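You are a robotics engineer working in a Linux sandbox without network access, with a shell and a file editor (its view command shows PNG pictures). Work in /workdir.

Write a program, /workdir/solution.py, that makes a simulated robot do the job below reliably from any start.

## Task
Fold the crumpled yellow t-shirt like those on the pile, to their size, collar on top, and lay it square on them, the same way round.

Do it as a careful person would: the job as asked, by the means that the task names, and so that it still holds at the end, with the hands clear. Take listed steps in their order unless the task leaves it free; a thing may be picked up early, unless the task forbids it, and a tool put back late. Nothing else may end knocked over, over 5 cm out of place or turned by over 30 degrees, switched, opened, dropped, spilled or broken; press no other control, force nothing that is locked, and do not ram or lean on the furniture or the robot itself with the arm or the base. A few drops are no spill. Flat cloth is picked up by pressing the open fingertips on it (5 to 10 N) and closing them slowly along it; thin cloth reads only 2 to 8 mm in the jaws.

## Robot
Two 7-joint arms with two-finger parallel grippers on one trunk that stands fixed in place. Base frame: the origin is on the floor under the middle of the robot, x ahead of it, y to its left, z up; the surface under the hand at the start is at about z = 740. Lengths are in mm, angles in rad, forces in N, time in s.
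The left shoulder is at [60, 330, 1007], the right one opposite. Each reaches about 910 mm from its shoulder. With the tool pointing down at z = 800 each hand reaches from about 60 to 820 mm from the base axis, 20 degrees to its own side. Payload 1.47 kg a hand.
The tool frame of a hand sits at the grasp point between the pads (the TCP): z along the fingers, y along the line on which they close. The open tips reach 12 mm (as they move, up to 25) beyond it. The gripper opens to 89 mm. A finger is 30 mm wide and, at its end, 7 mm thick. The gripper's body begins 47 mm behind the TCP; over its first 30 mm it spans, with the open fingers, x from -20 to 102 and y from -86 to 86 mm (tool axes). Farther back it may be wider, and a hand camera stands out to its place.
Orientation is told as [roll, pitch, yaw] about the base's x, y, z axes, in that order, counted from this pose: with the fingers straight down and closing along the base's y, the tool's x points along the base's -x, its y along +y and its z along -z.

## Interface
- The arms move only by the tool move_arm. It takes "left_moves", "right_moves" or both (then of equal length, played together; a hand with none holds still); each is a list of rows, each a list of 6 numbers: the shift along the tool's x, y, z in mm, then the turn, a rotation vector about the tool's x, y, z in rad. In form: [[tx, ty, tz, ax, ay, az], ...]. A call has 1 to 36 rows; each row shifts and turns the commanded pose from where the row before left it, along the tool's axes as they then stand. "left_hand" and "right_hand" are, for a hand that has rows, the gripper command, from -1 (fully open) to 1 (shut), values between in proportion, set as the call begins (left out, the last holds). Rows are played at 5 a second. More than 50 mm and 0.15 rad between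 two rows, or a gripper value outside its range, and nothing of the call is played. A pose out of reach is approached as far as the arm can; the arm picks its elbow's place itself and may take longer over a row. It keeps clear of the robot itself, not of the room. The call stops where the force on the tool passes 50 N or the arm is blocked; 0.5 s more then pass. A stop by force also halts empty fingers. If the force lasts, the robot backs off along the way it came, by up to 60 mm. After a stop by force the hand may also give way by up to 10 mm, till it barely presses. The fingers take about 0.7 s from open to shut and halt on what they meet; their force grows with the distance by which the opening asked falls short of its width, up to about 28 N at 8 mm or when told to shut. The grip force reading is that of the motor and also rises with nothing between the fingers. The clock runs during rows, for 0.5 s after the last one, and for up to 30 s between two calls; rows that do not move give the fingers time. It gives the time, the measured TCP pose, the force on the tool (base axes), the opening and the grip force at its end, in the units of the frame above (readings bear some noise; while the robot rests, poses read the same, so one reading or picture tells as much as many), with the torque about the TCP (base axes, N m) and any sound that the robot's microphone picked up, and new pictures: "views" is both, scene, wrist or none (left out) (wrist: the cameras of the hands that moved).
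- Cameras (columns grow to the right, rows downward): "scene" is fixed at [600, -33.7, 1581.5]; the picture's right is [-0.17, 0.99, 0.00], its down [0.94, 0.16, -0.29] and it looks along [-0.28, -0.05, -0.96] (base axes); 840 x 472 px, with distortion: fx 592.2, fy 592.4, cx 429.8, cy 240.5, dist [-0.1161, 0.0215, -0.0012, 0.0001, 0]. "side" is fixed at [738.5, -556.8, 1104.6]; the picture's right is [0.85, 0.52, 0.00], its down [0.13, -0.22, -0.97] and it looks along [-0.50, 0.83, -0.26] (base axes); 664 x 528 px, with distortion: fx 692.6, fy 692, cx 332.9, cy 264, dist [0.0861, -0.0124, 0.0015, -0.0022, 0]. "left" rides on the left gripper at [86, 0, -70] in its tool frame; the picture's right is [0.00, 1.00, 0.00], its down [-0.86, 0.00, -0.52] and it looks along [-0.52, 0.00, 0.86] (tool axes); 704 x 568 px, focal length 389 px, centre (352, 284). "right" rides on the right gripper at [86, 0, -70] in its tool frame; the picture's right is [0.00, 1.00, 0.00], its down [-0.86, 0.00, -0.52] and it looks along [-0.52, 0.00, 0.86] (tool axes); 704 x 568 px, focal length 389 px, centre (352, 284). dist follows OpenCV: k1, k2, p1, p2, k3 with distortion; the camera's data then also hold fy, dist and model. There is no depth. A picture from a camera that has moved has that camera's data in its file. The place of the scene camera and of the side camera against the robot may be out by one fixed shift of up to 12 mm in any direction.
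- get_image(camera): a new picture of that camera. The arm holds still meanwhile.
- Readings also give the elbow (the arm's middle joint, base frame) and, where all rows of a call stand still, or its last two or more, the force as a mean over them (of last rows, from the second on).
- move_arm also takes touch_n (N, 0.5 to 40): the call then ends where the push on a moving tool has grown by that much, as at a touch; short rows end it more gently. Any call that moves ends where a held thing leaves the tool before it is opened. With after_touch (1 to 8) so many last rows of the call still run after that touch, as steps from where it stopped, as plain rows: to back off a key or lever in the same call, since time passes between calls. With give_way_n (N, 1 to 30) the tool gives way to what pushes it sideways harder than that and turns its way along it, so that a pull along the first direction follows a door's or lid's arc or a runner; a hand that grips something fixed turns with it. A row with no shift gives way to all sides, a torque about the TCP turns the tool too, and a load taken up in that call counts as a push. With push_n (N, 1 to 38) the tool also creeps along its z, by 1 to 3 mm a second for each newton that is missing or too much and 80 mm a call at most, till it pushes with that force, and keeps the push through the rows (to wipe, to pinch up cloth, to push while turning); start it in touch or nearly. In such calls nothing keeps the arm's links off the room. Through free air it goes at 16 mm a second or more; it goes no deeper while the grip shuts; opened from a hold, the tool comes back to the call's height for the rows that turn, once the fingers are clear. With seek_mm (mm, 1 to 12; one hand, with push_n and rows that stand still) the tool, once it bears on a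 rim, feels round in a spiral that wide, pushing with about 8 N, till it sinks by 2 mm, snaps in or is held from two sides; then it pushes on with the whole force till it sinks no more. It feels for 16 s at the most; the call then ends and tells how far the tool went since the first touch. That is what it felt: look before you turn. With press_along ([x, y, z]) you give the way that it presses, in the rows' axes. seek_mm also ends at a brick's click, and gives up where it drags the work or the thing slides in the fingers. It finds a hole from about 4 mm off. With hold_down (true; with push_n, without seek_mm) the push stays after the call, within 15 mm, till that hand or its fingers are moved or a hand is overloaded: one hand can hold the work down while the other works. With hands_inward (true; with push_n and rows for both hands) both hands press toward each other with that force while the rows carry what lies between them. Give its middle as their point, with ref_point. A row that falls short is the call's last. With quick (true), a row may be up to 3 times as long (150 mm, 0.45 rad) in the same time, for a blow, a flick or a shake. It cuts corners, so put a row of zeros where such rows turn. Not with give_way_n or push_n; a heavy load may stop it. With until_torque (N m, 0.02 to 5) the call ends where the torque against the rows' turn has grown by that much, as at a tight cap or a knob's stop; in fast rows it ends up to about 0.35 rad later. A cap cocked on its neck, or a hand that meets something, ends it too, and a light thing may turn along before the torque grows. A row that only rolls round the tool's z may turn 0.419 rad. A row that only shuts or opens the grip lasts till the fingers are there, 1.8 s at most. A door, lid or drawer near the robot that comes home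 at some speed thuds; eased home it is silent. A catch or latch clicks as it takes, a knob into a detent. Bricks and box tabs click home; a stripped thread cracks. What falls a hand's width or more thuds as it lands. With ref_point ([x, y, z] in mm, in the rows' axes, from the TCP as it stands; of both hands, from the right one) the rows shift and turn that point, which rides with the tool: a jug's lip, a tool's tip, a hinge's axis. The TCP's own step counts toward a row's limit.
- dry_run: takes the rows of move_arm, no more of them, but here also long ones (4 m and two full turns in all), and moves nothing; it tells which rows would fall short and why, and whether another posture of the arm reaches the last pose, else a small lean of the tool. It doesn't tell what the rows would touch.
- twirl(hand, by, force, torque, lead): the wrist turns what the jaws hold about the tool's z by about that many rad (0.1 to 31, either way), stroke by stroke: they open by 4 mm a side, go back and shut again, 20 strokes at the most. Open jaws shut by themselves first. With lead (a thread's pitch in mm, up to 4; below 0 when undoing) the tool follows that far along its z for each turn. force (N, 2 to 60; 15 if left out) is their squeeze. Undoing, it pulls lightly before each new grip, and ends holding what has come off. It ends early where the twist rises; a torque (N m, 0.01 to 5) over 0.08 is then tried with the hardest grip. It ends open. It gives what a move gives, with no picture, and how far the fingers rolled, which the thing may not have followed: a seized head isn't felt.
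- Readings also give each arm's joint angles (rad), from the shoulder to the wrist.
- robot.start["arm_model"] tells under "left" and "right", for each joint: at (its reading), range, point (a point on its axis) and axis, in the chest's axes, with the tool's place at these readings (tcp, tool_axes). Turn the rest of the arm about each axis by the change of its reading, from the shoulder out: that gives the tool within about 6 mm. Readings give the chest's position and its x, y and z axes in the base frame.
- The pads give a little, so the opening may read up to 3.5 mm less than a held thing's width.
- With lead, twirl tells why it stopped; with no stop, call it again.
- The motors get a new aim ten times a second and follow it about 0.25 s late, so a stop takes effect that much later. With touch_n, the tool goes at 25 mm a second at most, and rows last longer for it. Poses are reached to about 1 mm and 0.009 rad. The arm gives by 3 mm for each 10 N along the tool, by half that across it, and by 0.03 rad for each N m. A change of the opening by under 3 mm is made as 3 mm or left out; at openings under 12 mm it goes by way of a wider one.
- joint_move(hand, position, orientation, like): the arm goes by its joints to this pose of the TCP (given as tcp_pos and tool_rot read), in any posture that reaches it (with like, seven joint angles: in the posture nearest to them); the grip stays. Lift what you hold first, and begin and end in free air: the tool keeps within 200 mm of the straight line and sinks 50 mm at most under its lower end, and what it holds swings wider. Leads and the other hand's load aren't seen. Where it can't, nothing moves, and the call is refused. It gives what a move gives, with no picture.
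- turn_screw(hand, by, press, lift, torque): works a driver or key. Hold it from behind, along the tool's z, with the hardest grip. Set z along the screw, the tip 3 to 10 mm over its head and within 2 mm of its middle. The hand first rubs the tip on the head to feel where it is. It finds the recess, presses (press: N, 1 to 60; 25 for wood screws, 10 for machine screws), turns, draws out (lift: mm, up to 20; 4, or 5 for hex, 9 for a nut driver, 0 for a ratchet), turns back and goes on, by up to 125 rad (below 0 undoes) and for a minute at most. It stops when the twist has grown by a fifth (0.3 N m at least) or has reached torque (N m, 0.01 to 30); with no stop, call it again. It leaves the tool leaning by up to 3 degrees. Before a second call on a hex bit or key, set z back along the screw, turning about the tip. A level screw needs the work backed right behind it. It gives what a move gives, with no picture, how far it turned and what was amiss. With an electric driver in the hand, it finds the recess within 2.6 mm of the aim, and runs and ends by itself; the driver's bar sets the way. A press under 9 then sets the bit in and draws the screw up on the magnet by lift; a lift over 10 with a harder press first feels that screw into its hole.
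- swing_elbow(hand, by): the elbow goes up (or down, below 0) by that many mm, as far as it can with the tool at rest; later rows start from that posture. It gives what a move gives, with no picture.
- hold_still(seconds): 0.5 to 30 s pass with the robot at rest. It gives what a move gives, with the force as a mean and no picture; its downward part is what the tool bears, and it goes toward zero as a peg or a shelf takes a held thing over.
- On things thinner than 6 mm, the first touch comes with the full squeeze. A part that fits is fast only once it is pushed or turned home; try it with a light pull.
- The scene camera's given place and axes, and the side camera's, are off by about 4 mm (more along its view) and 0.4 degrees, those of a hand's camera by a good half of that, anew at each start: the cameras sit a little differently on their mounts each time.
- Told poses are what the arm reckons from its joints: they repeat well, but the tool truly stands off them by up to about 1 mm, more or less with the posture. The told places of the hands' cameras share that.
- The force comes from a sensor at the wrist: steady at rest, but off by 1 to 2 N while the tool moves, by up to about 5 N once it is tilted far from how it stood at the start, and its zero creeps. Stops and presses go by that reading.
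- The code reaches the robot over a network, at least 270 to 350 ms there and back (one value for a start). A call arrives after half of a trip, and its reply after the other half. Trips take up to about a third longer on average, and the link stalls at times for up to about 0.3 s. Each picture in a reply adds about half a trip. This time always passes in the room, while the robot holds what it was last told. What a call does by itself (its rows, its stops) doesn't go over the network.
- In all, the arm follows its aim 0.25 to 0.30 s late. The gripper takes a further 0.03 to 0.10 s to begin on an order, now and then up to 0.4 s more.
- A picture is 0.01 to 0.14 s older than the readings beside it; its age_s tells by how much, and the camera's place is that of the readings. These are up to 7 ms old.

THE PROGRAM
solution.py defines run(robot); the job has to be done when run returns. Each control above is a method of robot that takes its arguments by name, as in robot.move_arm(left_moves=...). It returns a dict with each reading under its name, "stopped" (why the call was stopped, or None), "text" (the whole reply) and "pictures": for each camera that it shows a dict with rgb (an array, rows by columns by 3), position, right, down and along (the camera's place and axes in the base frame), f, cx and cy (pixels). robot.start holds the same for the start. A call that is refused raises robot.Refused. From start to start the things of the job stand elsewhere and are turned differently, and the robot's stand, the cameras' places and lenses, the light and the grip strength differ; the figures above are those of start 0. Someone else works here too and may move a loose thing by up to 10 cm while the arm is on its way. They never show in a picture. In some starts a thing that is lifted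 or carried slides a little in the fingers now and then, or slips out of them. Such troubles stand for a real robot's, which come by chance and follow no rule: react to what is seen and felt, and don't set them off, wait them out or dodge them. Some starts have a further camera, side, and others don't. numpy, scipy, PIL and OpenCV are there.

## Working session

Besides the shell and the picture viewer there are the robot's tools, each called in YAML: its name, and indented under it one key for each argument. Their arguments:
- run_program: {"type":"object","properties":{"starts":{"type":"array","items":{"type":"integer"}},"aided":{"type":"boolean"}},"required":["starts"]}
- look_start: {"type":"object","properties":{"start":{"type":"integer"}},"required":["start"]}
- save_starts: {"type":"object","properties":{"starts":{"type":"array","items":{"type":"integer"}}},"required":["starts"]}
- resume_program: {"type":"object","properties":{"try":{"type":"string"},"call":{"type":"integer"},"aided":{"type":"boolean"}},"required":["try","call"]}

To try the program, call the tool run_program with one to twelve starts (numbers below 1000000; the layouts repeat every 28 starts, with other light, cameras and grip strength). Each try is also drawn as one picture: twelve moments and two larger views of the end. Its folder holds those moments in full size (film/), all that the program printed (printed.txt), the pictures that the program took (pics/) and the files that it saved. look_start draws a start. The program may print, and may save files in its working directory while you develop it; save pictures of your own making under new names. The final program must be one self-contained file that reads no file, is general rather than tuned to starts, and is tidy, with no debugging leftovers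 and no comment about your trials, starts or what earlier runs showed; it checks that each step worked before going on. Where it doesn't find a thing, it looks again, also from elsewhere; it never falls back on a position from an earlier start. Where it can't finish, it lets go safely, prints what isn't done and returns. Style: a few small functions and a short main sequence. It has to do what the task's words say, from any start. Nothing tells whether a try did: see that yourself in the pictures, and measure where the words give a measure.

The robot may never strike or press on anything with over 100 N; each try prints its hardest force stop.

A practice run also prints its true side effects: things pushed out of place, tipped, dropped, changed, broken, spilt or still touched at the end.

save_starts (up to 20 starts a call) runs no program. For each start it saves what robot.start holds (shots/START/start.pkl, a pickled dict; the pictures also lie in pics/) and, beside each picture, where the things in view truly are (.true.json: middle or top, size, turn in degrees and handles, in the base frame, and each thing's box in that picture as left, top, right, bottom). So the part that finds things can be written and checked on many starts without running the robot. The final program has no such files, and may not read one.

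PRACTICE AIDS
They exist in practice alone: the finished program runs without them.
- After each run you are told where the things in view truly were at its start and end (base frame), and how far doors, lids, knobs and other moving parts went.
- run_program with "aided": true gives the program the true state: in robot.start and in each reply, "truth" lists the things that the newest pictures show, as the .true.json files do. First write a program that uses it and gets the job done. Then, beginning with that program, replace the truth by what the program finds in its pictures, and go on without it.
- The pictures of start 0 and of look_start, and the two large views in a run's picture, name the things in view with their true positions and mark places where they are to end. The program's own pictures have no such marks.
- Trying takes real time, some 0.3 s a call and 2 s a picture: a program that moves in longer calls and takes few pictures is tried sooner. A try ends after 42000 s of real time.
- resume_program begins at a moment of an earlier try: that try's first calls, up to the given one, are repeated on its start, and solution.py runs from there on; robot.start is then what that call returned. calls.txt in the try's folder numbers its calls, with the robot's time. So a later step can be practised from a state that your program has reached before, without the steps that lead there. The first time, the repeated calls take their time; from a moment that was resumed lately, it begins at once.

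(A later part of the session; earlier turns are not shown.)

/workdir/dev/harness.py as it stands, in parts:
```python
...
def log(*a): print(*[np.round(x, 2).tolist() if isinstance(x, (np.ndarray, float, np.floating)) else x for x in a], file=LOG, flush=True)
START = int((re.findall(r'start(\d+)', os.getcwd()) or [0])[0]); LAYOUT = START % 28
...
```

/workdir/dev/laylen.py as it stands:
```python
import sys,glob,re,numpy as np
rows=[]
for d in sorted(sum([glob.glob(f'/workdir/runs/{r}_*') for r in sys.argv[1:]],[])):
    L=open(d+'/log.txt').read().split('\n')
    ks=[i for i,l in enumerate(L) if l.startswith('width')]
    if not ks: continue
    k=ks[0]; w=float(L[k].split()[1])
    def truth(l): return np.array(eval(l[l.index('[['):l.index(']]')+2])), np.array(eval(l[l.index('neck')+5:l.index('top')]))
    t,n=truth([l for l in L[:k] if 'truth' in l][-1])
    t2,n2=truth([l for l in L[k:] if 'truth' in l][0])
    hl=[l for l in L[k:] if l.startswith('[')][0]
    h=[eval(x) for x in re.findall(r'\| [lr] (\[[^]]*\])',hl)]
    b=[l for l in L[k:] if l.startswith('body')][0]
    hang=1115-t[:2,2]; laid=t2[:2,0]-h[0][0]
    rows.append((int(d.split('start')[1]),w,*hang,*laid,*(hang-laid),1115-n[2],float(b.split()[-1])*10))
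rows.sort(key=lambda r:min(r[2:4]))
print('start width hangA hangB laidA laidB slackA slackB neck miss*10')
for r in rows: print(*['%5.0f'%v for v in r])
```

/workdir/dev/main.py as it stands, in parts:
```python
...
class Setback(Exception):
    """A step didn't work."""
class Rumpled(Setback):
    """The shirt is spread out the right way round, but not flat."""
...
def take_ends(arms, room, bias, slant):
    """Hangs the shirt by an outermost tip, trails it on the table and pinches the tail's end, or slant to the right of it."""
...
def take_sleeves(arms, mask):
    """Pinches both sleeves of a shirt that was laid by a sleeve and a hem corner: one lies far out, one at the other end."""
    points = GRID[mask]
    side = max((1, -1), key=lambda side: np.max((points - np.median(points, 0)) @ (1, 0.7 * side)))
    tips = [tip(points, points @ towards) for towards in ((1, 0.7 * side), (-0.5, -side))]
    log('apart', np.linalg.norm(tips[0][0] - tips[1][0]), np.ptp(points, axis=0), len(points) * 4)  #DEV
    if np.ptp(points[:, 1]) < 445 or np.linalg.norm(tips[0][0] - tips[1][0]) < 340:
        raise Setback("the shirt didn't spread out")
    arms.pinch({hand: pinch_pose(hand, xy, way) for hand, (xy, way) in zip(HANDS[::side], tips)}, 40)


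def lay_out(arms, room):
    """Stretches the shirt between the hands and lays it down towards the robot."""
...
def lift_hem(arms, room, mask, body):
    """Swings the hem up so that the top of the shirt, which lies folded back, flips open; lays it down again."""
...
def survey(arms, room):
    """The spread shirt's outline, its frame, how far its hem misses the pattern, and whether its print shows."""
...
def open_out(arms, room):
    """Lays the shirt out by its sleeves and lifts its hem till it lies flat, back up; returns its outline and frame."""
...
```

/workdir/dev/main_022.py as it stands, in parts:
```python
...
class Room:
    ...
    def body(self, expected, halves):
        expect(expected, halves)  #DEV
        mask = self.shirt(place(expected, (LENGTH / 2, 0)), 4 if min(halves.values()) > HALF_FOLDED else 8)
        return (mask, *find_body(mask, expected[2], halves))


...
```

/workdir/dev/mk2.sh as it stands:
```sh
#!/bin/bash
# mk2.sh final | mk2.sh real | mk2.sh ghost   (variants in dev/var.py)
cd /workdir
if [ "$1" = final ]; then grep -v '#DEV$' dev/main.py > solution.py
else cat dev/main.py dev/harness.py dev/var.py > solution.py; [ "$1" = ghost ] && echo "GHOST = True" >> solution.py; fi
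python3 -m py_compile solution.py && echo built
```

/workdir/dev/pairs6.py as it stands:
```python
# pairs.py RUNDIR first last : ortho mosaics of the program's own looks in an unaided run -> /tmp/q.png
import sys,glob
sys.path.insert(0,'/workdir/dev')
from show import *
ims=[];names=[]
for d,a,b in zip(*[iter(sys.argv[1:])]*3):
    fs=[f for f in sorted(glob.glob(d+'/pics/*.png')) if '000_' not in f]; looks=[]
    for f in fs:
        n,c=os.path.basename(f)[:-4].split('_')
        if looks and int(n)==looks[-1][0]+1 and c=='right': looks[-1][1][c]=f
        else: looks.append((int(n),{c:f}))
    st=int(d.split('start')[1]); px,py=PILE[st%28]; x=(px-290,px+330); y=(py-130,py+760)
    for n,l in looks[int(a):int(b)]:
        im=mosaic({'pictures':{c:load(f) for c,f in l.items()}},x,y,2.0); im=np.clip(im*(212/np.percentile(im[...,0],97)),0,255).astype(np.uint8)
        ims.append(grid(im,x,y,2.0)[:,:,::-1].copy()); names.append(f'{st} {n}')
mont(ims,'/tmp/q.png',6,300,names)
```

```bash
cd /workdir; cp dev/final_038.py solution.py; python3 dev/laylen.py 041; python3 dev/whip2.py 041; python3 dev/centre.py 041; grep -h onpile runs/041_*/log.txt; python3 dev/judge.py 041 603558:504,-643,-87 512115:603,-533,-86 530:600,-438,-87 507:500,-545,-87 2>&1 | tail -14; a=""; for d in runs/041_*; do a="$a $d 2 5"; done; python3 dev/pairs6.py $a
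```

```text
start width hangA hangB laidA laidB slackA slackB neck miss*10
260494   516   261    45   255    31     6    14    93    62
147512   504   324   287   311   268    13    19   122    55
295355   500   328   291   315   275    13    16   102    43
844258   510   327   298   316   289    11     9   105    38
512115   508   340   306   325   292    15    14   104    26
576282   500   334   307   321   292    13    15   105    29
  507   512   331   308   317   295    14    13   104    37
603558   510   330   308   322   290     8    18   102    43
  531   518   334   309   320   292    14    17   104    49
  490   538   341   324   326   310    15    14    86    32
731199   518   346   338   333   316    13    22    88    31
  530   541   342   347   327   327    15    20    74    24
start L lays fold tuck slL slR miss0 miss1 ang whips
 530   26    1  111    3  221  205   24   23    1    1
731199    7    1  118    8  227  261   31   21    1    1
 490   14    1  119   -1  204  218   32   34    1    1
 507    3    1  134    3  228  251   37   36    1    1
 531   27    1  134   -2  226  212   49   27    1    1
576282   14    1  135    2  264  254   29   19    0    1
603558   18    1  135   -1  208  269   43   38    2    1
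512115   23    1  136    0  218  258   26   23   -1    1
295355   11    1  143    3  202  256   43   29    0    1
844258    2    1  143    1  229  253   38   25   -0    1
147512    8    1  148    0  205  261   55   29    0    1
260494   10    1  194  392    0  160   62  129  -36    1
start L first drag lag sl1 sl2 r1 r2 neck print width
 507    3   -1   16   27  250  229  118  102    4    8  217
147512    8   -1   36   28  253  213  112  114   -2   -3  212
512115   23   -1   39   11  258  218  115  106   -2    7  217
 530   26   -1   55   21  204  223  115  109    2   -2  210
295355   11   -1   58   18  257  201  113  109    7    4  215
 531   27   -1   61   25  211  227  113  114  -13  -10  227
576282   14   -1   72   24  253  265  113  100   -2    5  215
844258    2   -1   74   28  252  230  117  107   -5   -2  210
603558   18    1   88   17  210  267  123   99  -12   -1  219
731199    7   -1   90   13  262  226  112  104    3    3  213
 490   14   -1   97    5  216  206  109  105   -3    5  200
onpile [-4.0, 3.0, 2.0, -3.0] [3.0, 8.0, 5.0, 4.0] 3468.0 0.0
onpile [-4.0, -1.0, 6.0, -1.0] [3.0, 6.0, 3.0, 4.0] 3312.0 0.0
onpile [-8.0, 2.0, 2.0, -6.0] [3.0, 10.0, 5.0, 2.0] 3452.0 116.0
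onpile [-8.0, -2.0, 10.0, 4.0] [5.0, 6.0, 7.0, 6.0] 3480.0 0.0
onpile [-1.0, -7.0, 1.0, -5.0] [1.0, 6.0, 7.0, 2.0] 3484.0 136.0
onpile [1.0, -7.0, 3.0, -7.0] [3.0, 6.0, 7.0, -0.0] 3408.0 176.0
onpile [-2.0, 4.0, -4.0, 0.0] [2.0, 10.0, 6.0, 6.0] 3312.0 0.0
onpile [-9.0, -1.0, 7.0, 2.0] [1.0, 5.0, 7.0, 6.0] 3784.0 0.0
onpile [-6.0, 3.0, 2.0, -4.0] [2.0, 6.0, 6.0, 0.0] 3392.0 0.0
onpile [-12.0, -5.0, 13.0, 6.0] [3.0, 5.0, 8.0, 4.0] 3672.0 0.0
onpile [-7.0, 3.0, -0.0, -1.0] [4.0, 6.0, 4.0, 2.0] 3336.0 0.0
onpile [-9.0, -4.0, 8.0, 1.0] [5.0, 3.0, 4.0, 2.0] 3436.0 0.0
onpile [-4.0, 4.0, 4.0, 7.0] [2.0, 4.0, 5.0, 3.0] 3408.0 0.0
onpile [-0.0, 4.0, 6.0, 8.0] [3.0, 3.0, 5.0, 3.0] 3568.0 0.0
onpile [-5.0, -5.0, 0.0, 1.0] [2.0, 6.0, 5.0, 3.0] 3536.0 40.0
onpile [-2.0, -3.0, 1.0, 3.0] [3.0, 8.0, 4.0, 2.0] 3464.0 64.0
onpile [-6.0, 10.0, -1.0, -5.0] [4.0, 8.0, 3.0, 2.0] 3240.0 0.0
onpile [-15.0, 9.0, 12.0, -5.0] [3.0, 8.0, 4.0, 1.0] 4104.0 136.0
onpile [-6.0, -6.0, 4.0, 4.0] [4.0, 2.0, 3.0, 4.0] 3600.0 0.0
onpile [-3.0, -4.0, 6.0, 3.0] [4.0, 4.0, 4.0, 3.0] 3388.0 0.0
onpile [2.0, -3.0, -8.0, -3.0] [3.0, 6.0, 5.0, 4.0] 3328.0 0.0
onpile [2.0, 1.0, -8.0, -5.0] [1.0, 6.0, 5.0, 2.0] 3296.0 0.0
147512 L8 edges(near,right,far,left) [-3  4  8 -4] size 213 x 249 fill 0.92 ang -1.0 stick [5 6 4 3]
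260494 L10 edges(near,right,far,left) [   4 -468  118  539] size 221 x 455 fill 0.48 ang -39.3 stick [26 15 24  0]
295355 L11 edges(near,right,far,left) [-11   6  14  -3] size 217 x 245 fill 0.89 ang 1.8 stick [5 8 8 5]
490 L14 edges(near,right,far,left) [ 6 -8  0  0] size 202 x 248 fill 0.93 ang -1.8 stick [3 6 7 3]
507 L3 edges(near,right,far,left) [0 4 0 0] size 217 x 243 fill 0.90 ang -1.8 stick [3 7 8 6]
512115 L23 edges(near,right,far,left) [-3  5  4 -1] size 219 x 244 fill 0.91 ang 0.8 stick [3 8 7 2]
530 L26 edges(near,right,far,left) [-3  4  3 -3] size 213 x 245 fill 0.92 ang -3.0 stick [5 6 5 2]
531 L27 edges(near,right,far,left) [ 1  5 10 10] size 230 x 250 fill 0.93 ang 3.2 stick [4 2 9 6]
576282 L14 edges(near,right,far,left) [-3 -8  4  9] size 216 x 244 fill 0.91 ang 1.1 stick [4 8 6 3]
603558 L18 edges(near,right,far,left) [-1 15  0 -9] size 221 x 242 fill 0.91 ang 0.2 stick [3 9 6 1]
731199 L7 edges(near,right,far,left) [-5 -8  8  9] size 216 x 247 fill 0.93 ang 0.1 stick [4 4 4 5]
844258 L2 edges(near,right,far,left) [  8   2 -10  -2] size 212 x 241 fill 0.92 ang -1.0 stick [4 7 6 3]/workdir/dev/pairs6.py:14: RuntimeWarning: divide by zero encountered in scalar divide
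  im=mosaic({'pictures':{c:load(f) for c,f in l.items()}},x,y,2.0); im=np.clip(im*(212/np.percentile(im[...,0],97)),0,255).astype(np.uint8)
/workdir/dev/pairs6.py:14: RuntimeWarning: invalid value encountered in multiply
  im=mosaic({'pictures':{c:load(f) for c,f in l.items()}},x,y,2.0); im=np.clip(im*(212/np.percentile(im[...,0],97)),0,255).astype(np.uint8)
/workdir/dev/pairs6.py:14: RuntimeWarning: invalid value encountered in cast
  im=mosaic({'pictures':{c:load(f) for c,f in l.items()}},x,y,2.0); im=np.clip(im*(212/np.percentile(im[...,0],97)),0,255).astype(np.uint8)
```

View /tmp/q.png

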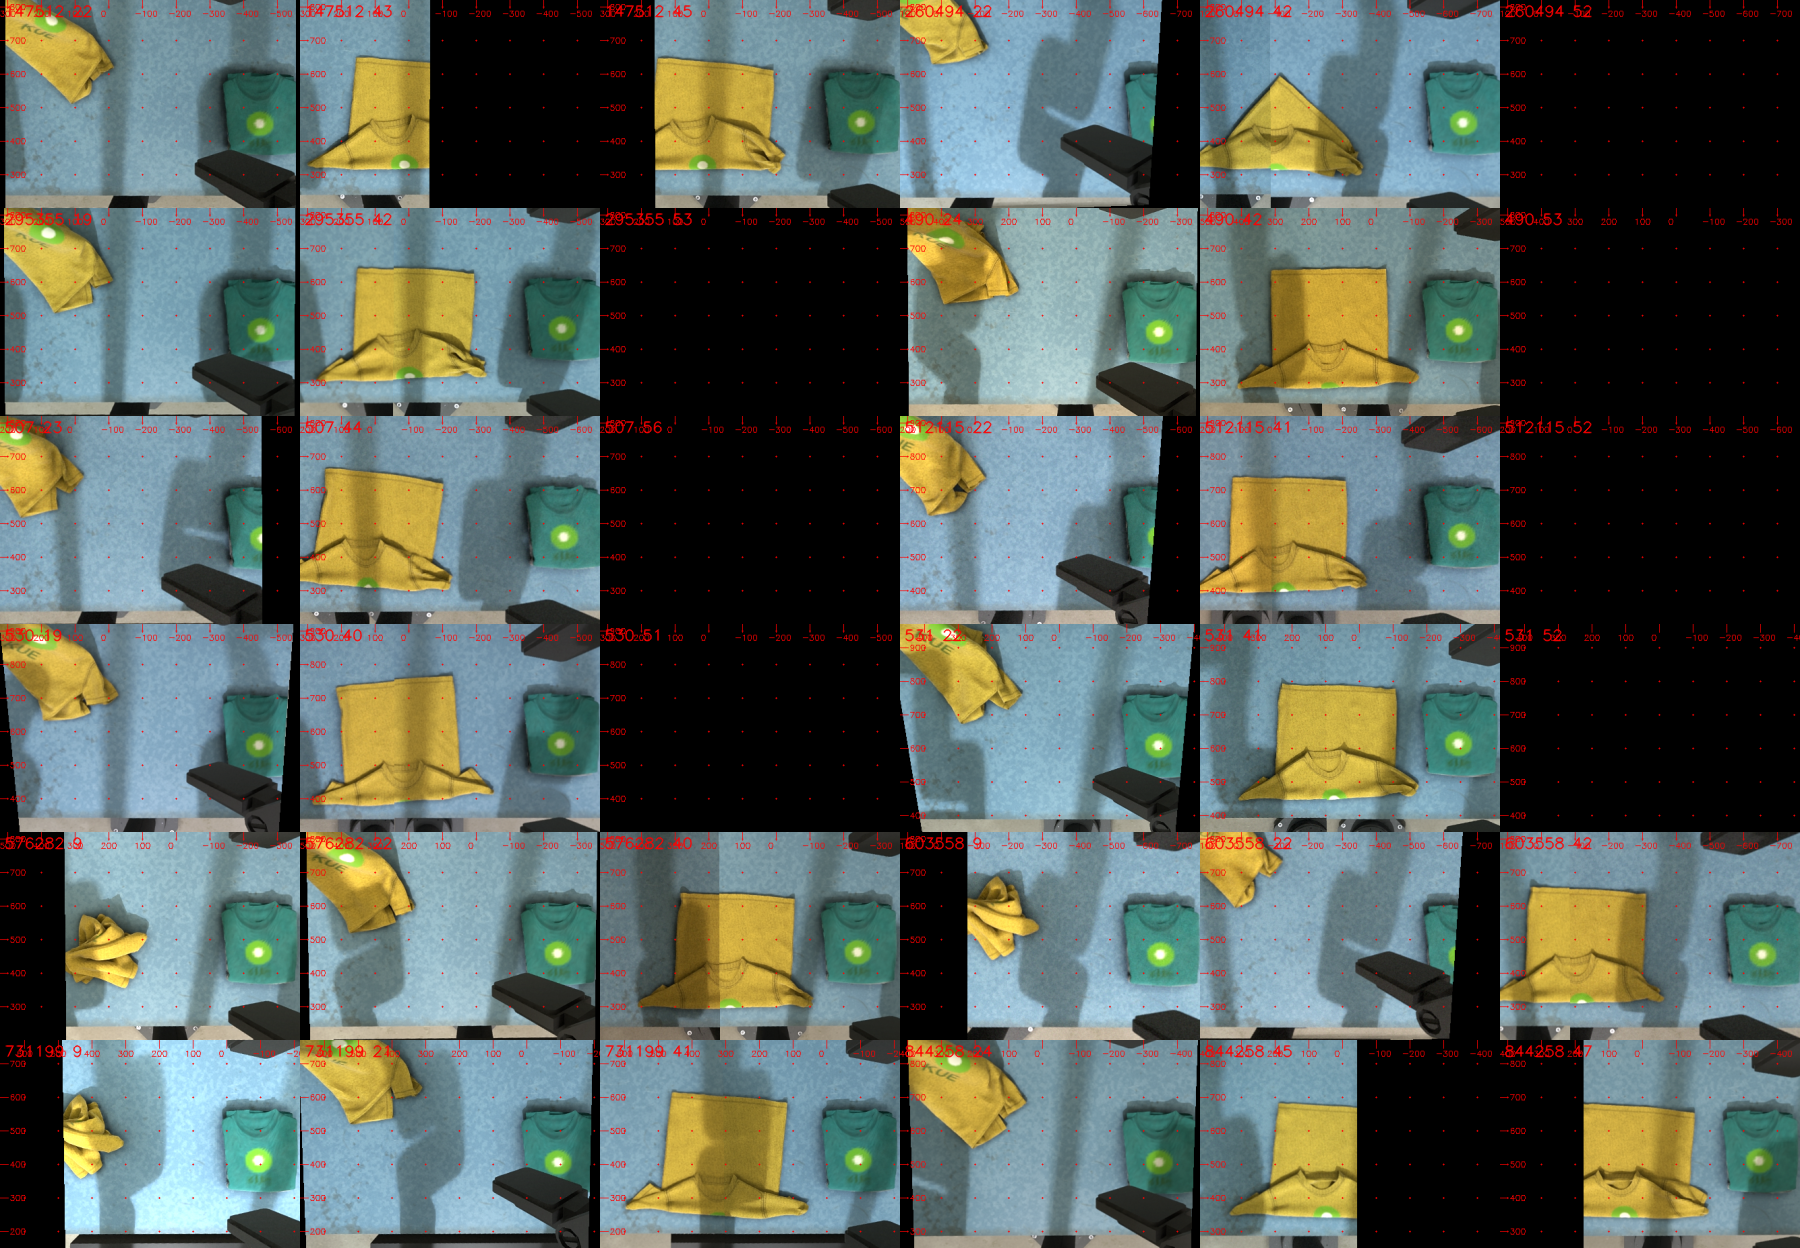

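View /tmp/f.png

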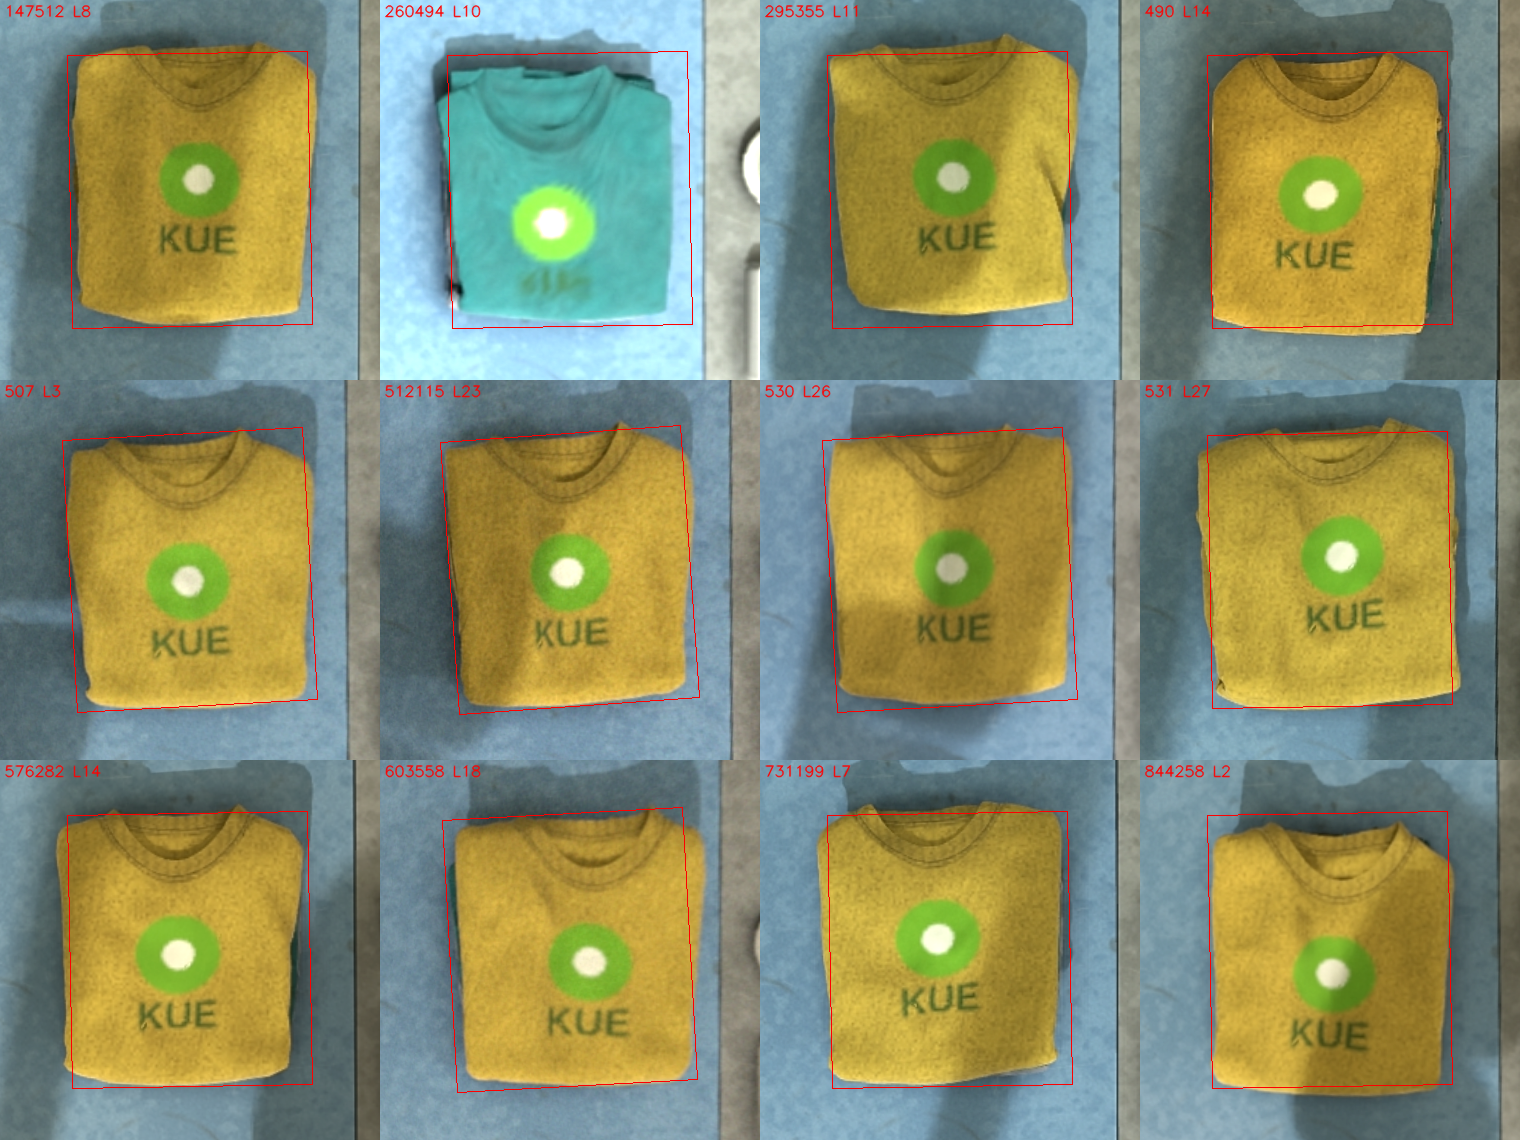

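```bash
cd /workdir; grep -v '^\[' runs/041_start260494/log.txt | sed -n '14,70p' | cut -c1-200; grep -h -A12 '^width' runs/03[346]_*/log.txt runs/041_*/log.txt >/dev/null; python3 - <<'E'
import glob,numpy as np
out=[]
for d in sorted(glob.glob('/workdir/runs/0[234]*_*/log.txt')):
    if int(d.split('/')[-2][:3]) not in (28,30,31,33,34,36,41): continue
    L=open(d).read().split('\n')
    for k,l in enumerate(L):
        if l.startswith('width'):
            b=[x for x in L[k:] if x.startswith('body')]
            t=[x for x in L[k:] if x.startswith('tops')]
            if not b: continue
            f=eval(b[0][5:b[0].index(']')+1]); m=float(b[0].split()[-1])
            if m<8: out.append((abs(f[2]),m,d.split('/')[-2],t[0].split(']')[1] if t else ''))
out.sort(); print(len(out))
for o in out[-14:]: print(o)
E
```

```text
      truth [[863, 66, 742], [670, -74, 742], [685, -125, 741], [860, 80, 1124]] neck [863, 45, 834] top 1130.0 open 0.21
      truth [[863, 66, 742], [670, -74, 742], [685, -125, 741], [860, 81, 1124]] neck [862, 46, 834] top 1131.0 open 0.2
      truth [[863, 66, 742], [670, -74, 742], [685, -125, 741], [860, 80, 1124]] neck [863, 46, 834] top 1131.0 open 0.2
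      truth [[863, 66, 742], [670, -74, 742], [685, -125, 741], [860, 80, 1124]] neck [862, 46, 834] top 1131.0 open 0.2
      truth [[863, 66, 742], [670, -74, 742], [685, -124, 741], [860, 80, 1124]] neck [863, 45, 834] top 1131.0 open 0.2
      truth [[863, 66, 742], [671, -72, 742], [686, -123, 741], [860, 80, 1124]] neck [863, 46, 834] top 1131.0 open 0.2
      truth [[863, 66, 742], [671, -72, 742], [686, -123, 741], [860, 80, 1124]] neck [862, 46, 834] top 1131.0 open 0.2
      truth [[863, 66, 742], [676, -71, 741], [683, -122, 741], [860, 80, 1124]] neck [864, 34, 835] top 1131.0 open 0.19
      truth [[646, -150, 795], [623, -205, 1072], [632, -223, 1112], [631, 59, 1118]] neck [673, -101, 911] top 1134.0 open 0.16
      truth [[639, -119, 854], [636, -333, 1070], [632, -354, 1113], [630, 190, 1119]] neck [659, -91, 1022] top 1136.0 open 0.18
width 515.99
      truth [[595, -120, 751], [371, -340, 755], [342, -353, 754], [342, 189, 758]] neck [434, -93, 746] top 777.0 open 0.43
      truth [[595, -120, 751], [374, -336, 754], [345, -347, 750], [342, 164, 748]] neck [437, -97, 746] top 777.0 open 0.43
      truth [[595, -119, 751], [373, -339, 753], [341, -348, 752], [341, 164, 748]] neck [437, -97, 746] top 776.0 open 0.43
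      truth [[595, -119, 751], [373, -339, 753], [341, -348, 752], [341, 164, 748]] neck [437, -97, 746] top 776.0 open 0.43
body [136.57, 83.89, -0.76] 6.239999771118164
fold 193.68 {'left': (np.float64(452.84892609148505), 148), 'right': (np.float64(439.85295555457566), -148)}
      truth [[595, -119, 751], [373, -339, 753], [341, -348, 752], [341, 164, 748]] neck [437, -97, 746] top 776.0 open 0.43
      truth [[595, -120, 751], [375, -336, 753], [342, -346, 742], [341, 164, 748]] neck [437, -97, 746] top 775.0 open 0.43
      truth [[597, -121, 751], [374, -336, 753], [342, -346, 742], [341, 164, 748]] neck [438, -97, 746] top 774.0 open 0.44
      truth [[586, -132, 751], [377, -334, 753], [343, -344, 744], [338, 160, 748]] neck [443, -104, 749] top 773.0 open 0.42
      truth [[522, -70, 855], [454, -316, 754], [283, -283, 835], [339, 162, 747]] neck [417, -105, 778] top 869.0 open 0.41
      truth [[364, 77, 1040], [261, -51, 762], [126, -135, 1019], [233, 148, 693]] neck [240, 5, 914] top 1053.0 open 0.2
      truth [[742, 69, 755], [487, -68, 741], [727, -253, 744], [340, 37, 741]] neck [562, -62, 776] top 780.0 open 0.38
      truth [[746, 69, 752], [487, -67, 741], [728, -263, 744], [340, 37, 741]] neck [562, -61, 776] top 780.0 open 0.39
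      truth [[736, 99, 752], [487, -67, 741], [728, -263, 745], [340, 37, 741]] neck [561, -61, 776] top 780.0 open 0.41
      truth [[736, 99, 752], [487, -67, 741], [728, -263, 745], [340, 37, 741]] neck [561, -61, 776] top 780.0 open 0.41
      truth [[736, 99, 752], [487, -67, 741], [728, -263, 745], [340, 37, 741]] neck [561, -61, 776] top 780.0 open 0.41
      truth [[736, 99, 752], [487, -67, 741], [728, -263, 745], [340, 37, 741]] neck [561, -61, 776] top 780.0 open 0.41
body [264.73, 231.15, -0.63] 12.880000114440918
tops [428, 378, 344, 318, 239, 173, 202] 392 0 False
      ! setback the shirt didn't spread out
      truth [[736, 99, 752], [487, -67, 741], [728, -263, 745], [340, 37, 741]] neck [561, -61, 776] top 780.0 open 0.41
      truth [[736, 99, 752], [487, -67, 741], [728, -263, 745], [340, 37, 741]] neck [561, -61, 776] top 780.0 open 0.41
104
(0.18, 4.329999923706055, '030_start360', ' 6 258 False')
(0.18, 4.559999942779541, '030_start361', ' 0 206 False')
(0.19, 3.0899999141693115, '031_start382', ' 5 259 False')
(0.19, 5.869999885559082, '036_start507', ' 18 209 False')
(0.2, 4.449999809265137, '031_start367', ' 24 191 True')
(0.22, 3.119999885559082, '033_start461', ' 2 204 False')
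(0.22, 3.1600000858306885, '033_start459', ' 8 238 False')
(0.22, 5.75, '036_start530', ' 56 194 False')
(0.22, 7.400000095367432, '030_start339', ' 54 248 False')
(0.26, 6.349999904632568, '031_start375', ' 16 208 False')
(0.26, 6.860000133514404, '028_start309', ' 89 255 False')
(0.28, 5.710000038146973, '028_start326', ' 29 243 False')
(0.49, 5.570000171661377, '028_start313', ' 132 207 False')
(0.76, 6.239999771118164, '041_start260494', ' 392 0 False')
```

View /workdir/runs/041_start260494/film.png

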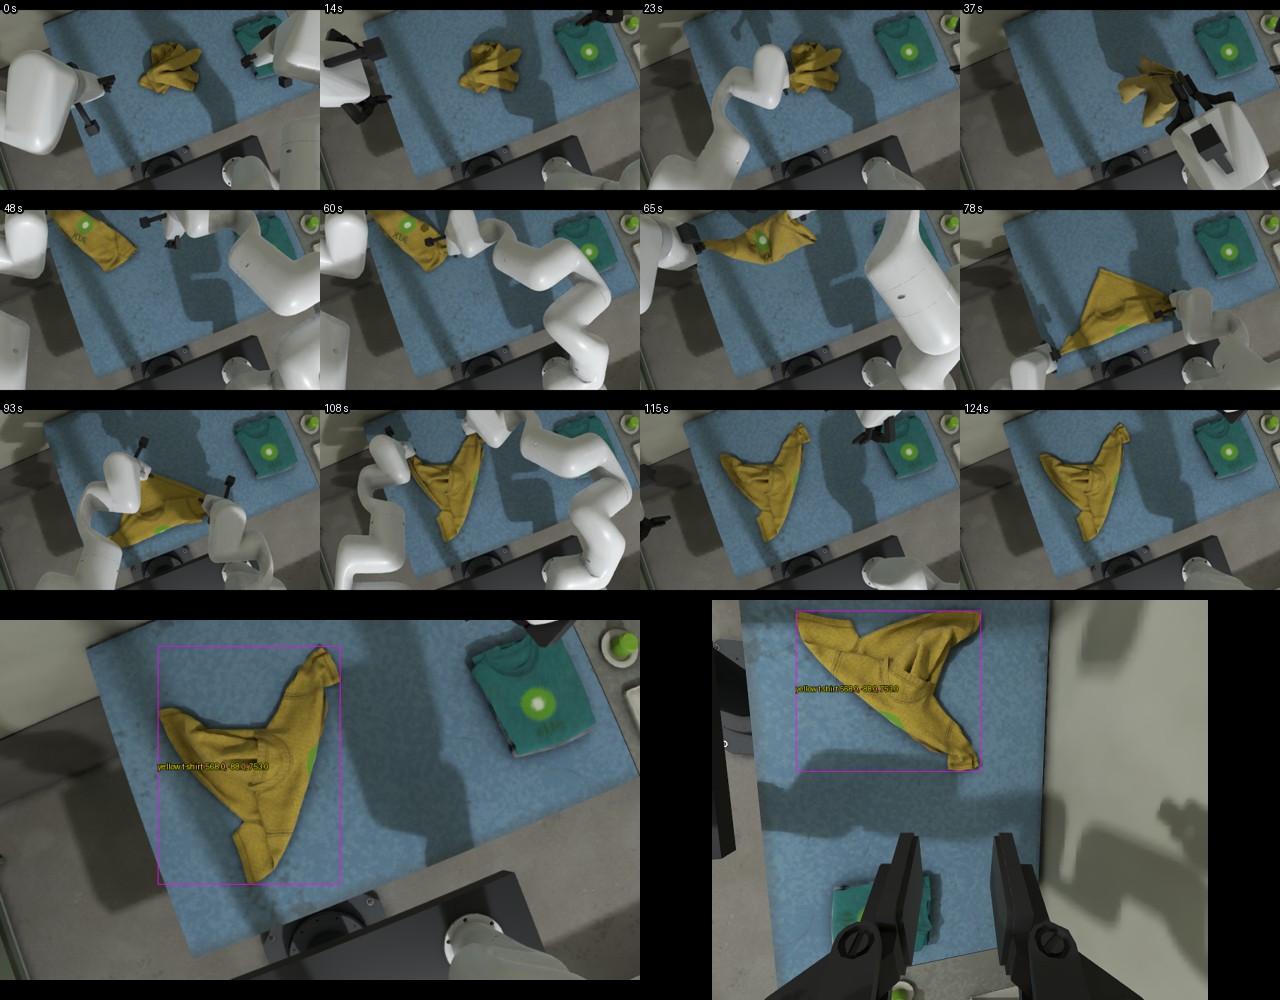

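```bash
cd /workdir; python3 - <<'E'
s=open('dev/main.py').read()
a='''            raise Setback("the shirt didn't spread out")
        lift_hem('''
assert s.count(a)==1
s=s.replace(a,'''            raise Setback("the shirt didn't spread out")
        if abs(body[2]) > 0.4:
            raise Rumpled("the hem lies askew")
        lift_hem(''')
open('dev/main.py','w').write(s)
E
cp dev/var.py dev/var_041.py
cat > dev/var.py <<'E'
V = dict(kind=('diagonal', 'restart')[START // 28 % 2])
GHOSTS = {}
def finish(arms, room): pass
def fold_and_stack(arms, room, setback):
    if setback:
        take_ends(arms, room, (-0.5, 1 if isinstance(setback, Rumpled) else -1), 0)
    else:
        take_ends(arms, room, (0, 0.1), -0.3 if V['kind'] == 'diagonal' else 0.8)
        if V['kind'] == 'restart':
            lay_out(arms, room); survey(arms, room); raise Rumpled('forced')
    open_out(arms, room)
    print('(test ends after spreading; not folded)')
ATTEMPTS = 3
E
dev/mk2.sh real
```

```text
built
```

run_program:
  starts: [560,567,570,573,587,588,595,598,601,615]
  aided: true

```text
start 560: the program ran to its end; ended at 175 s after 62 calls; force stops 0; side effects: none; picture: runs/042_start560/film.png
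truly, at the start (base frame, mm): yellow t-shirt middle [562.0, -3.0, 766.0], its own corners (two of the hem, then the upper outer ends) [[510.0, -34.0, 746.0], [530.0, 16.0, 742.0], [576.0, -35.0, 741.0], [540.0, 141.0, 747.0]], the middle of its top edge [596.0, 40.0, 742.0], 20% lying open; folded teal t-shirt middle [491.0, -438.0, 771.0], turned -89.0 degrees; folded grey t-shirt middle [489.0, -446.0, 750.0], turned -91.0 degrees
truly, at the end (base frame, mm): yellow t-shirt middle [491.0, 45.0, 743.0], its own corners (two of the hem, then the upper outer ends) [[744.0, 218.0, 746.0], [747.0, -122.0, 742.0], [374.0, -221.0, 749.0], [362.0, 306.0, 748.0]], the middle of its top edge [272.0, 45.0, 742.0], 97% lying open
(test ends after spreading; not folded)
The shirt lies folded on the pile.

start 567: the program ran to its end; ended at 118 s after 45 calls; force stops 0; side effects: none; picture: runs/042_start567/film.png
truly, at the start (base frame, mm): yellow t-shirt middle [487.0, 427.0, 766.0], its own corners (two of the hem, then the upper outer ends) [[428.0, 420.0, 746.0], [467.0, 458.0, 742.0], [487.0, 392.0, 741.0], [527.0, 568.0, 747.0]], the middle of its top edge [537.0, 453.0, 742.0], 20% lying open; folded teal t-shirt middle [441.0, -88.0, 771.0], turned -89.0 degrees; folded grey t-shirt middle [439.0, -96.0, 750.0], turned -91.0 degrees
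truly, at the end (base frame, mm): yellow t-shirt middle [419.0, 316.0, 744.0], its own corners (two of the hem, then the upper outer ends) [[677.0, 486.0, 744.0], [669.0, 149.0, 742.0], [291.0, 60.0, 752.0], [269.0, 501.0, 756.0]], the middle of its top edge [203.0, 324.0, 742.0], 94% lying open
(test ends after spreading; not folded)
The shirt lies folded on the pile.

start 570: the program ran to its end; ended at 155 s after 58 calls; force stops 0; side effects: none; picture: runs/042_start570/film.png
truly, at the start (base frame, mm): yellow t-shirt middle [554.0, -242.0, 766.0], its own corners (two of the hem, then the upper outer ends) [[500.0, -268.0, 746.0], [524.0, -219.0, 742.0], [565.0, -275.0, 741.0], [545.0, -96.0, 747.0]], the middle of its top edge [592.0, -201.0, 742.0], 20% lying open
truly, at the end (base frame, mm): yellow t-shirt middle [490.0, -85.0, 744.0], its own corners (two of the hem, then the upper outer ends) [[740.0, 88.0, 742.0], [745.0, -264.0, 742.0], [342.0, -269.0, 759.0], [335.0, 88.0, 747.0]], the middle of its top edge [275.0, -74.0, 742.0], 92% lying open
(test ends after spreading; not folded)
The shirt lies folded on the pile.

start 573: the program ran to its end; ended at 164 s after 59 calls; force stops 0; side effects: none; picture: runs/042_start573/film.png
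truly, at the start (base frame, mm): yellow t-shirt middle [581.0, -28.0, 766.0], its own corners (two of the hem, then the upper outer ends) [[523.0, -45.0, 746.0], [555.0, -1.0, 742.0], [587.0, -63.0, 741.0], [596.0, 117.0, 747.0]], the middle of its top edge [625.0, 5.0, 742.0], 20% lying open; folded teal t-shirt middle [591.0, -438.0, 771.0], turned -89.0 degrees; folded grey t-shirt middle [589.0, -446.0, 750.0], turned -91.0 degrees
truly, at the end (base frame, mm): yellow t-shirt middle [530.0, 39.0, 743.0], its own corners (two of the hem, then the upper outer ends) [[790.0, 202.0, 742.0], [773.0, -117.0, 742.0], [378.0, -126.0, 755.0], [374.0, 192.0, 741.0]], the middle of its top edge [320.0, 45.0, 725.0], 90% lying open
(test ends after spreading; not folded)
The shirt lies folded on the pile.

start 587: the program ran to its end; ended at 168 s after 58 calls; force stops 1, the hardest at 50 N; side effects: none; picture: runs/042_start587/film.png
truly, at the start (base frame, mm): yellow t-shirt middle [645.0, 217.0, 766.0], its own corners (two of the hem, then the upper outer ends) [[591.0, 192.0, 746.0], [616.0, 240.0, 742.0], [656.0, 184.0, 741.0], [638.0, 363.0, 747.0]], the middle of its top edge [684.0, 257.0, 742.0], 21% lying open
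truly, at the end (base frame, mm): yellow t-shirt middle [588.0, 113.0, 744.0], its own corners (two of the hem, then the upper outer ends) [[846.0, 271.0, 745.0], [835.0, -56.0, 744.0], [447.0, -51.0, 758.0], [433.0, 289.0, 741.0]], the middle of its top edge [372.0, 113.0, 731.0], 91% lying open
(test ends after spreading; not folded)
The shirt lies folded on the pile.

start 588: the program ran to its end; ended at 194 s after 75 calls; force stops 1, the hardest at 50 N; side effects: none; picture: runs/042_start588/film.png
truly, at the start (base frame, mm): yellow t-shirt middle [562.0, -3.0, 766.0], its own corners (two of the hem, then the upper outer ends) [[510.0, -34.0, 746.0], [530.0, 16.0, 742.0], [576.0, -35.0, 741.0], [540.0, 141.0, 747.0]], the middle of its top edge [596.0, 40.0, 742.0], 20% lying open; folded teal t-shirt middle [491.0, -438.0, 771.0], turned -89.0 degrees; folded grey t-shirt middle [489.0, -446.0, 750.0], turned -91.0 degrees
truly, at the end (base frame, mm): yellow t-shirt middle [489.0, 39.0, 743.0], its own corners (two of the hem, then the upper outer ends) [[747.0, 216.0, 742.0], [736.0, -111.0, 742.0], [371.0, -227.0, 748.0], [334.0, 213.0, 755.0]], the middle of its top edge [272.0, 39.0, 742.0], 95% lying open
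(test ends after spreading; not folded)
The shirt lies folded on the pile.

start 595: the program ran to its end; ended at 212 s after 78 calls; force stops 0; side effects: none; picture: runs/042_start595/film.png
truly, at the start (base frame, mm): yellow t-shirt middle [487.0, 427.0, 766.0], its own corners (two of the hem, then the upper outer ends) [[428.0, 420.0, 746.0], [467.0, 458.0, 742.0], [487.0, 392.0, 741.0], [527.0, 568.0, 747.0]], the middle of its top edge [537.0, 453.0, 742.0], 20% lying open; folded teal t-shirt middle [441.0, -88.0, 771.0], turned -89.0 degrees; folded grey t-shirt middle [439.0, -96.0, 750.0], turned -91.0 degrees
truly, at the end (base frame, mm): yellow t-shirt middle [426.0, 317.0, 743.0], its own corners (two of the hem, then the upper outer ends) [[683.0, 463.0, 742.0], [675.0, 138.0, 744.0], [293.0, 60.0, 750.0], [305.0, 580.0, 746.0]], the middle of its top edge [209.0, 323.0, 742.0], 96% lying open
(test ends after spreading; not folded)
The shirt lies folded on the pile.

start 598: the program ran to its end; ended at 203 s after 74 calls; force stops 0; side effects: none; picture: runs/042_start598/film.png
truly, at the start (base frame, mm): yellow t-shirt middle [554.0, -242.0, 766.0], its own corners (two of the hem, then the upper outer ends) [[500.0, -268.0, 746.0], [524.0, -219.0, 742.0], [565.0, -275.0, 741.0], [545.0, -96.0, 747.0]], the middle of its top edge [592.0, -201.0, 742.0], 20% lying open; folded teal t-shirt middle [491.0, -638.0, 771.0], turned -89.0 degrees; folded grey t-shirt middle [489.0, -646.0, 750.0], turned -91.0 degrees
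truly, at the end (base frame, mm): yellow t-shirt middle [486.0, -83.0, 743.0], its own corners (two of the hem, then the upper outer ends) [[741.0, 92.0, 742.0], [741.0, -254.0, 742.0], [364.0, -349.0, 750.0], [364.0, 184.0, 751.0]], the middle of its top edge [268.0, -82.0, 742.0], 98% lying open
(test ends after spreading; not folded)
The shirt lies folded on the pile.

start 601: the program ran to its end; ended at 205 s after 75 calls; force stops 0; side effects: none; picture: runs/042_start601/film.png
truly, at the start (base frame, mm): yellow t-shirt middle [581.0, -29.0, 766.0], its own corners (two of the hem, then the upper outer ends) [[523.0, -45.0, 746.0], [555.0, -2.0, 742.0], [587.0, -63.0, 741.0], [596.0, 117.0, 747.0]], the middle of its top edge [625.0, 5.0, 742.0], 20% lying open; folded teal t-shirt middle [591.0, -438.0, 771.0], turned -89.0 degrees; folded grey t-shirt middle [589.0, -446.0, 750.0], turned -91.0 degrees
truly, at the end (base frame, mm): yellow t-shirt middle [533.0, 42.0, 743.0], its own corners (two of the hem, then the upper outer ends) [[792.0, 206.0, 742.0], [776.0, -114.0, 742.0], [405.0, -127.0, 764.0], [388.0, 193.0, 754.0]], the middle of its top edge [322.0, 48.0, 728.0], 92% lying open
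(test ends after spreading; not folded)
The shirt lies folded on the pile.

start 615: the program ran to its end; ended at 208 s after 75 calls; force stops 0; side effects: none; picture: runs/042_start615/film.png
truly, at the start (base frame, mm): yellow t-shirt middle [645.0, 217.0, 766.0], its own corners (two of the hem, then the upper outer ends) [[591.0, 192.0, 746.0], [616.0, 240.0, 742.0], [656.0, 184.0, 741.0], [638.0, 363.0, 747.0]], the middle of its top edge [684.0, 257.0, 742.0], 21% lying open
truly, at the end (base frame, mm): yellow t-shirt middle [582.0, 115.0, 743.0], its own corners (two of the hem, then the upper outer ends) [[838.0, 286.0, 742.0], [835.0, -46.0, 745.0], [426.0, -63.0, 741.0], [436.0, 281.0, 758.0]], the middle of its top edge [372.0, 112.0, 727.0], 91% lying open
(test ends after spreading; not folded)
The shirt lies folded on the pile.
```

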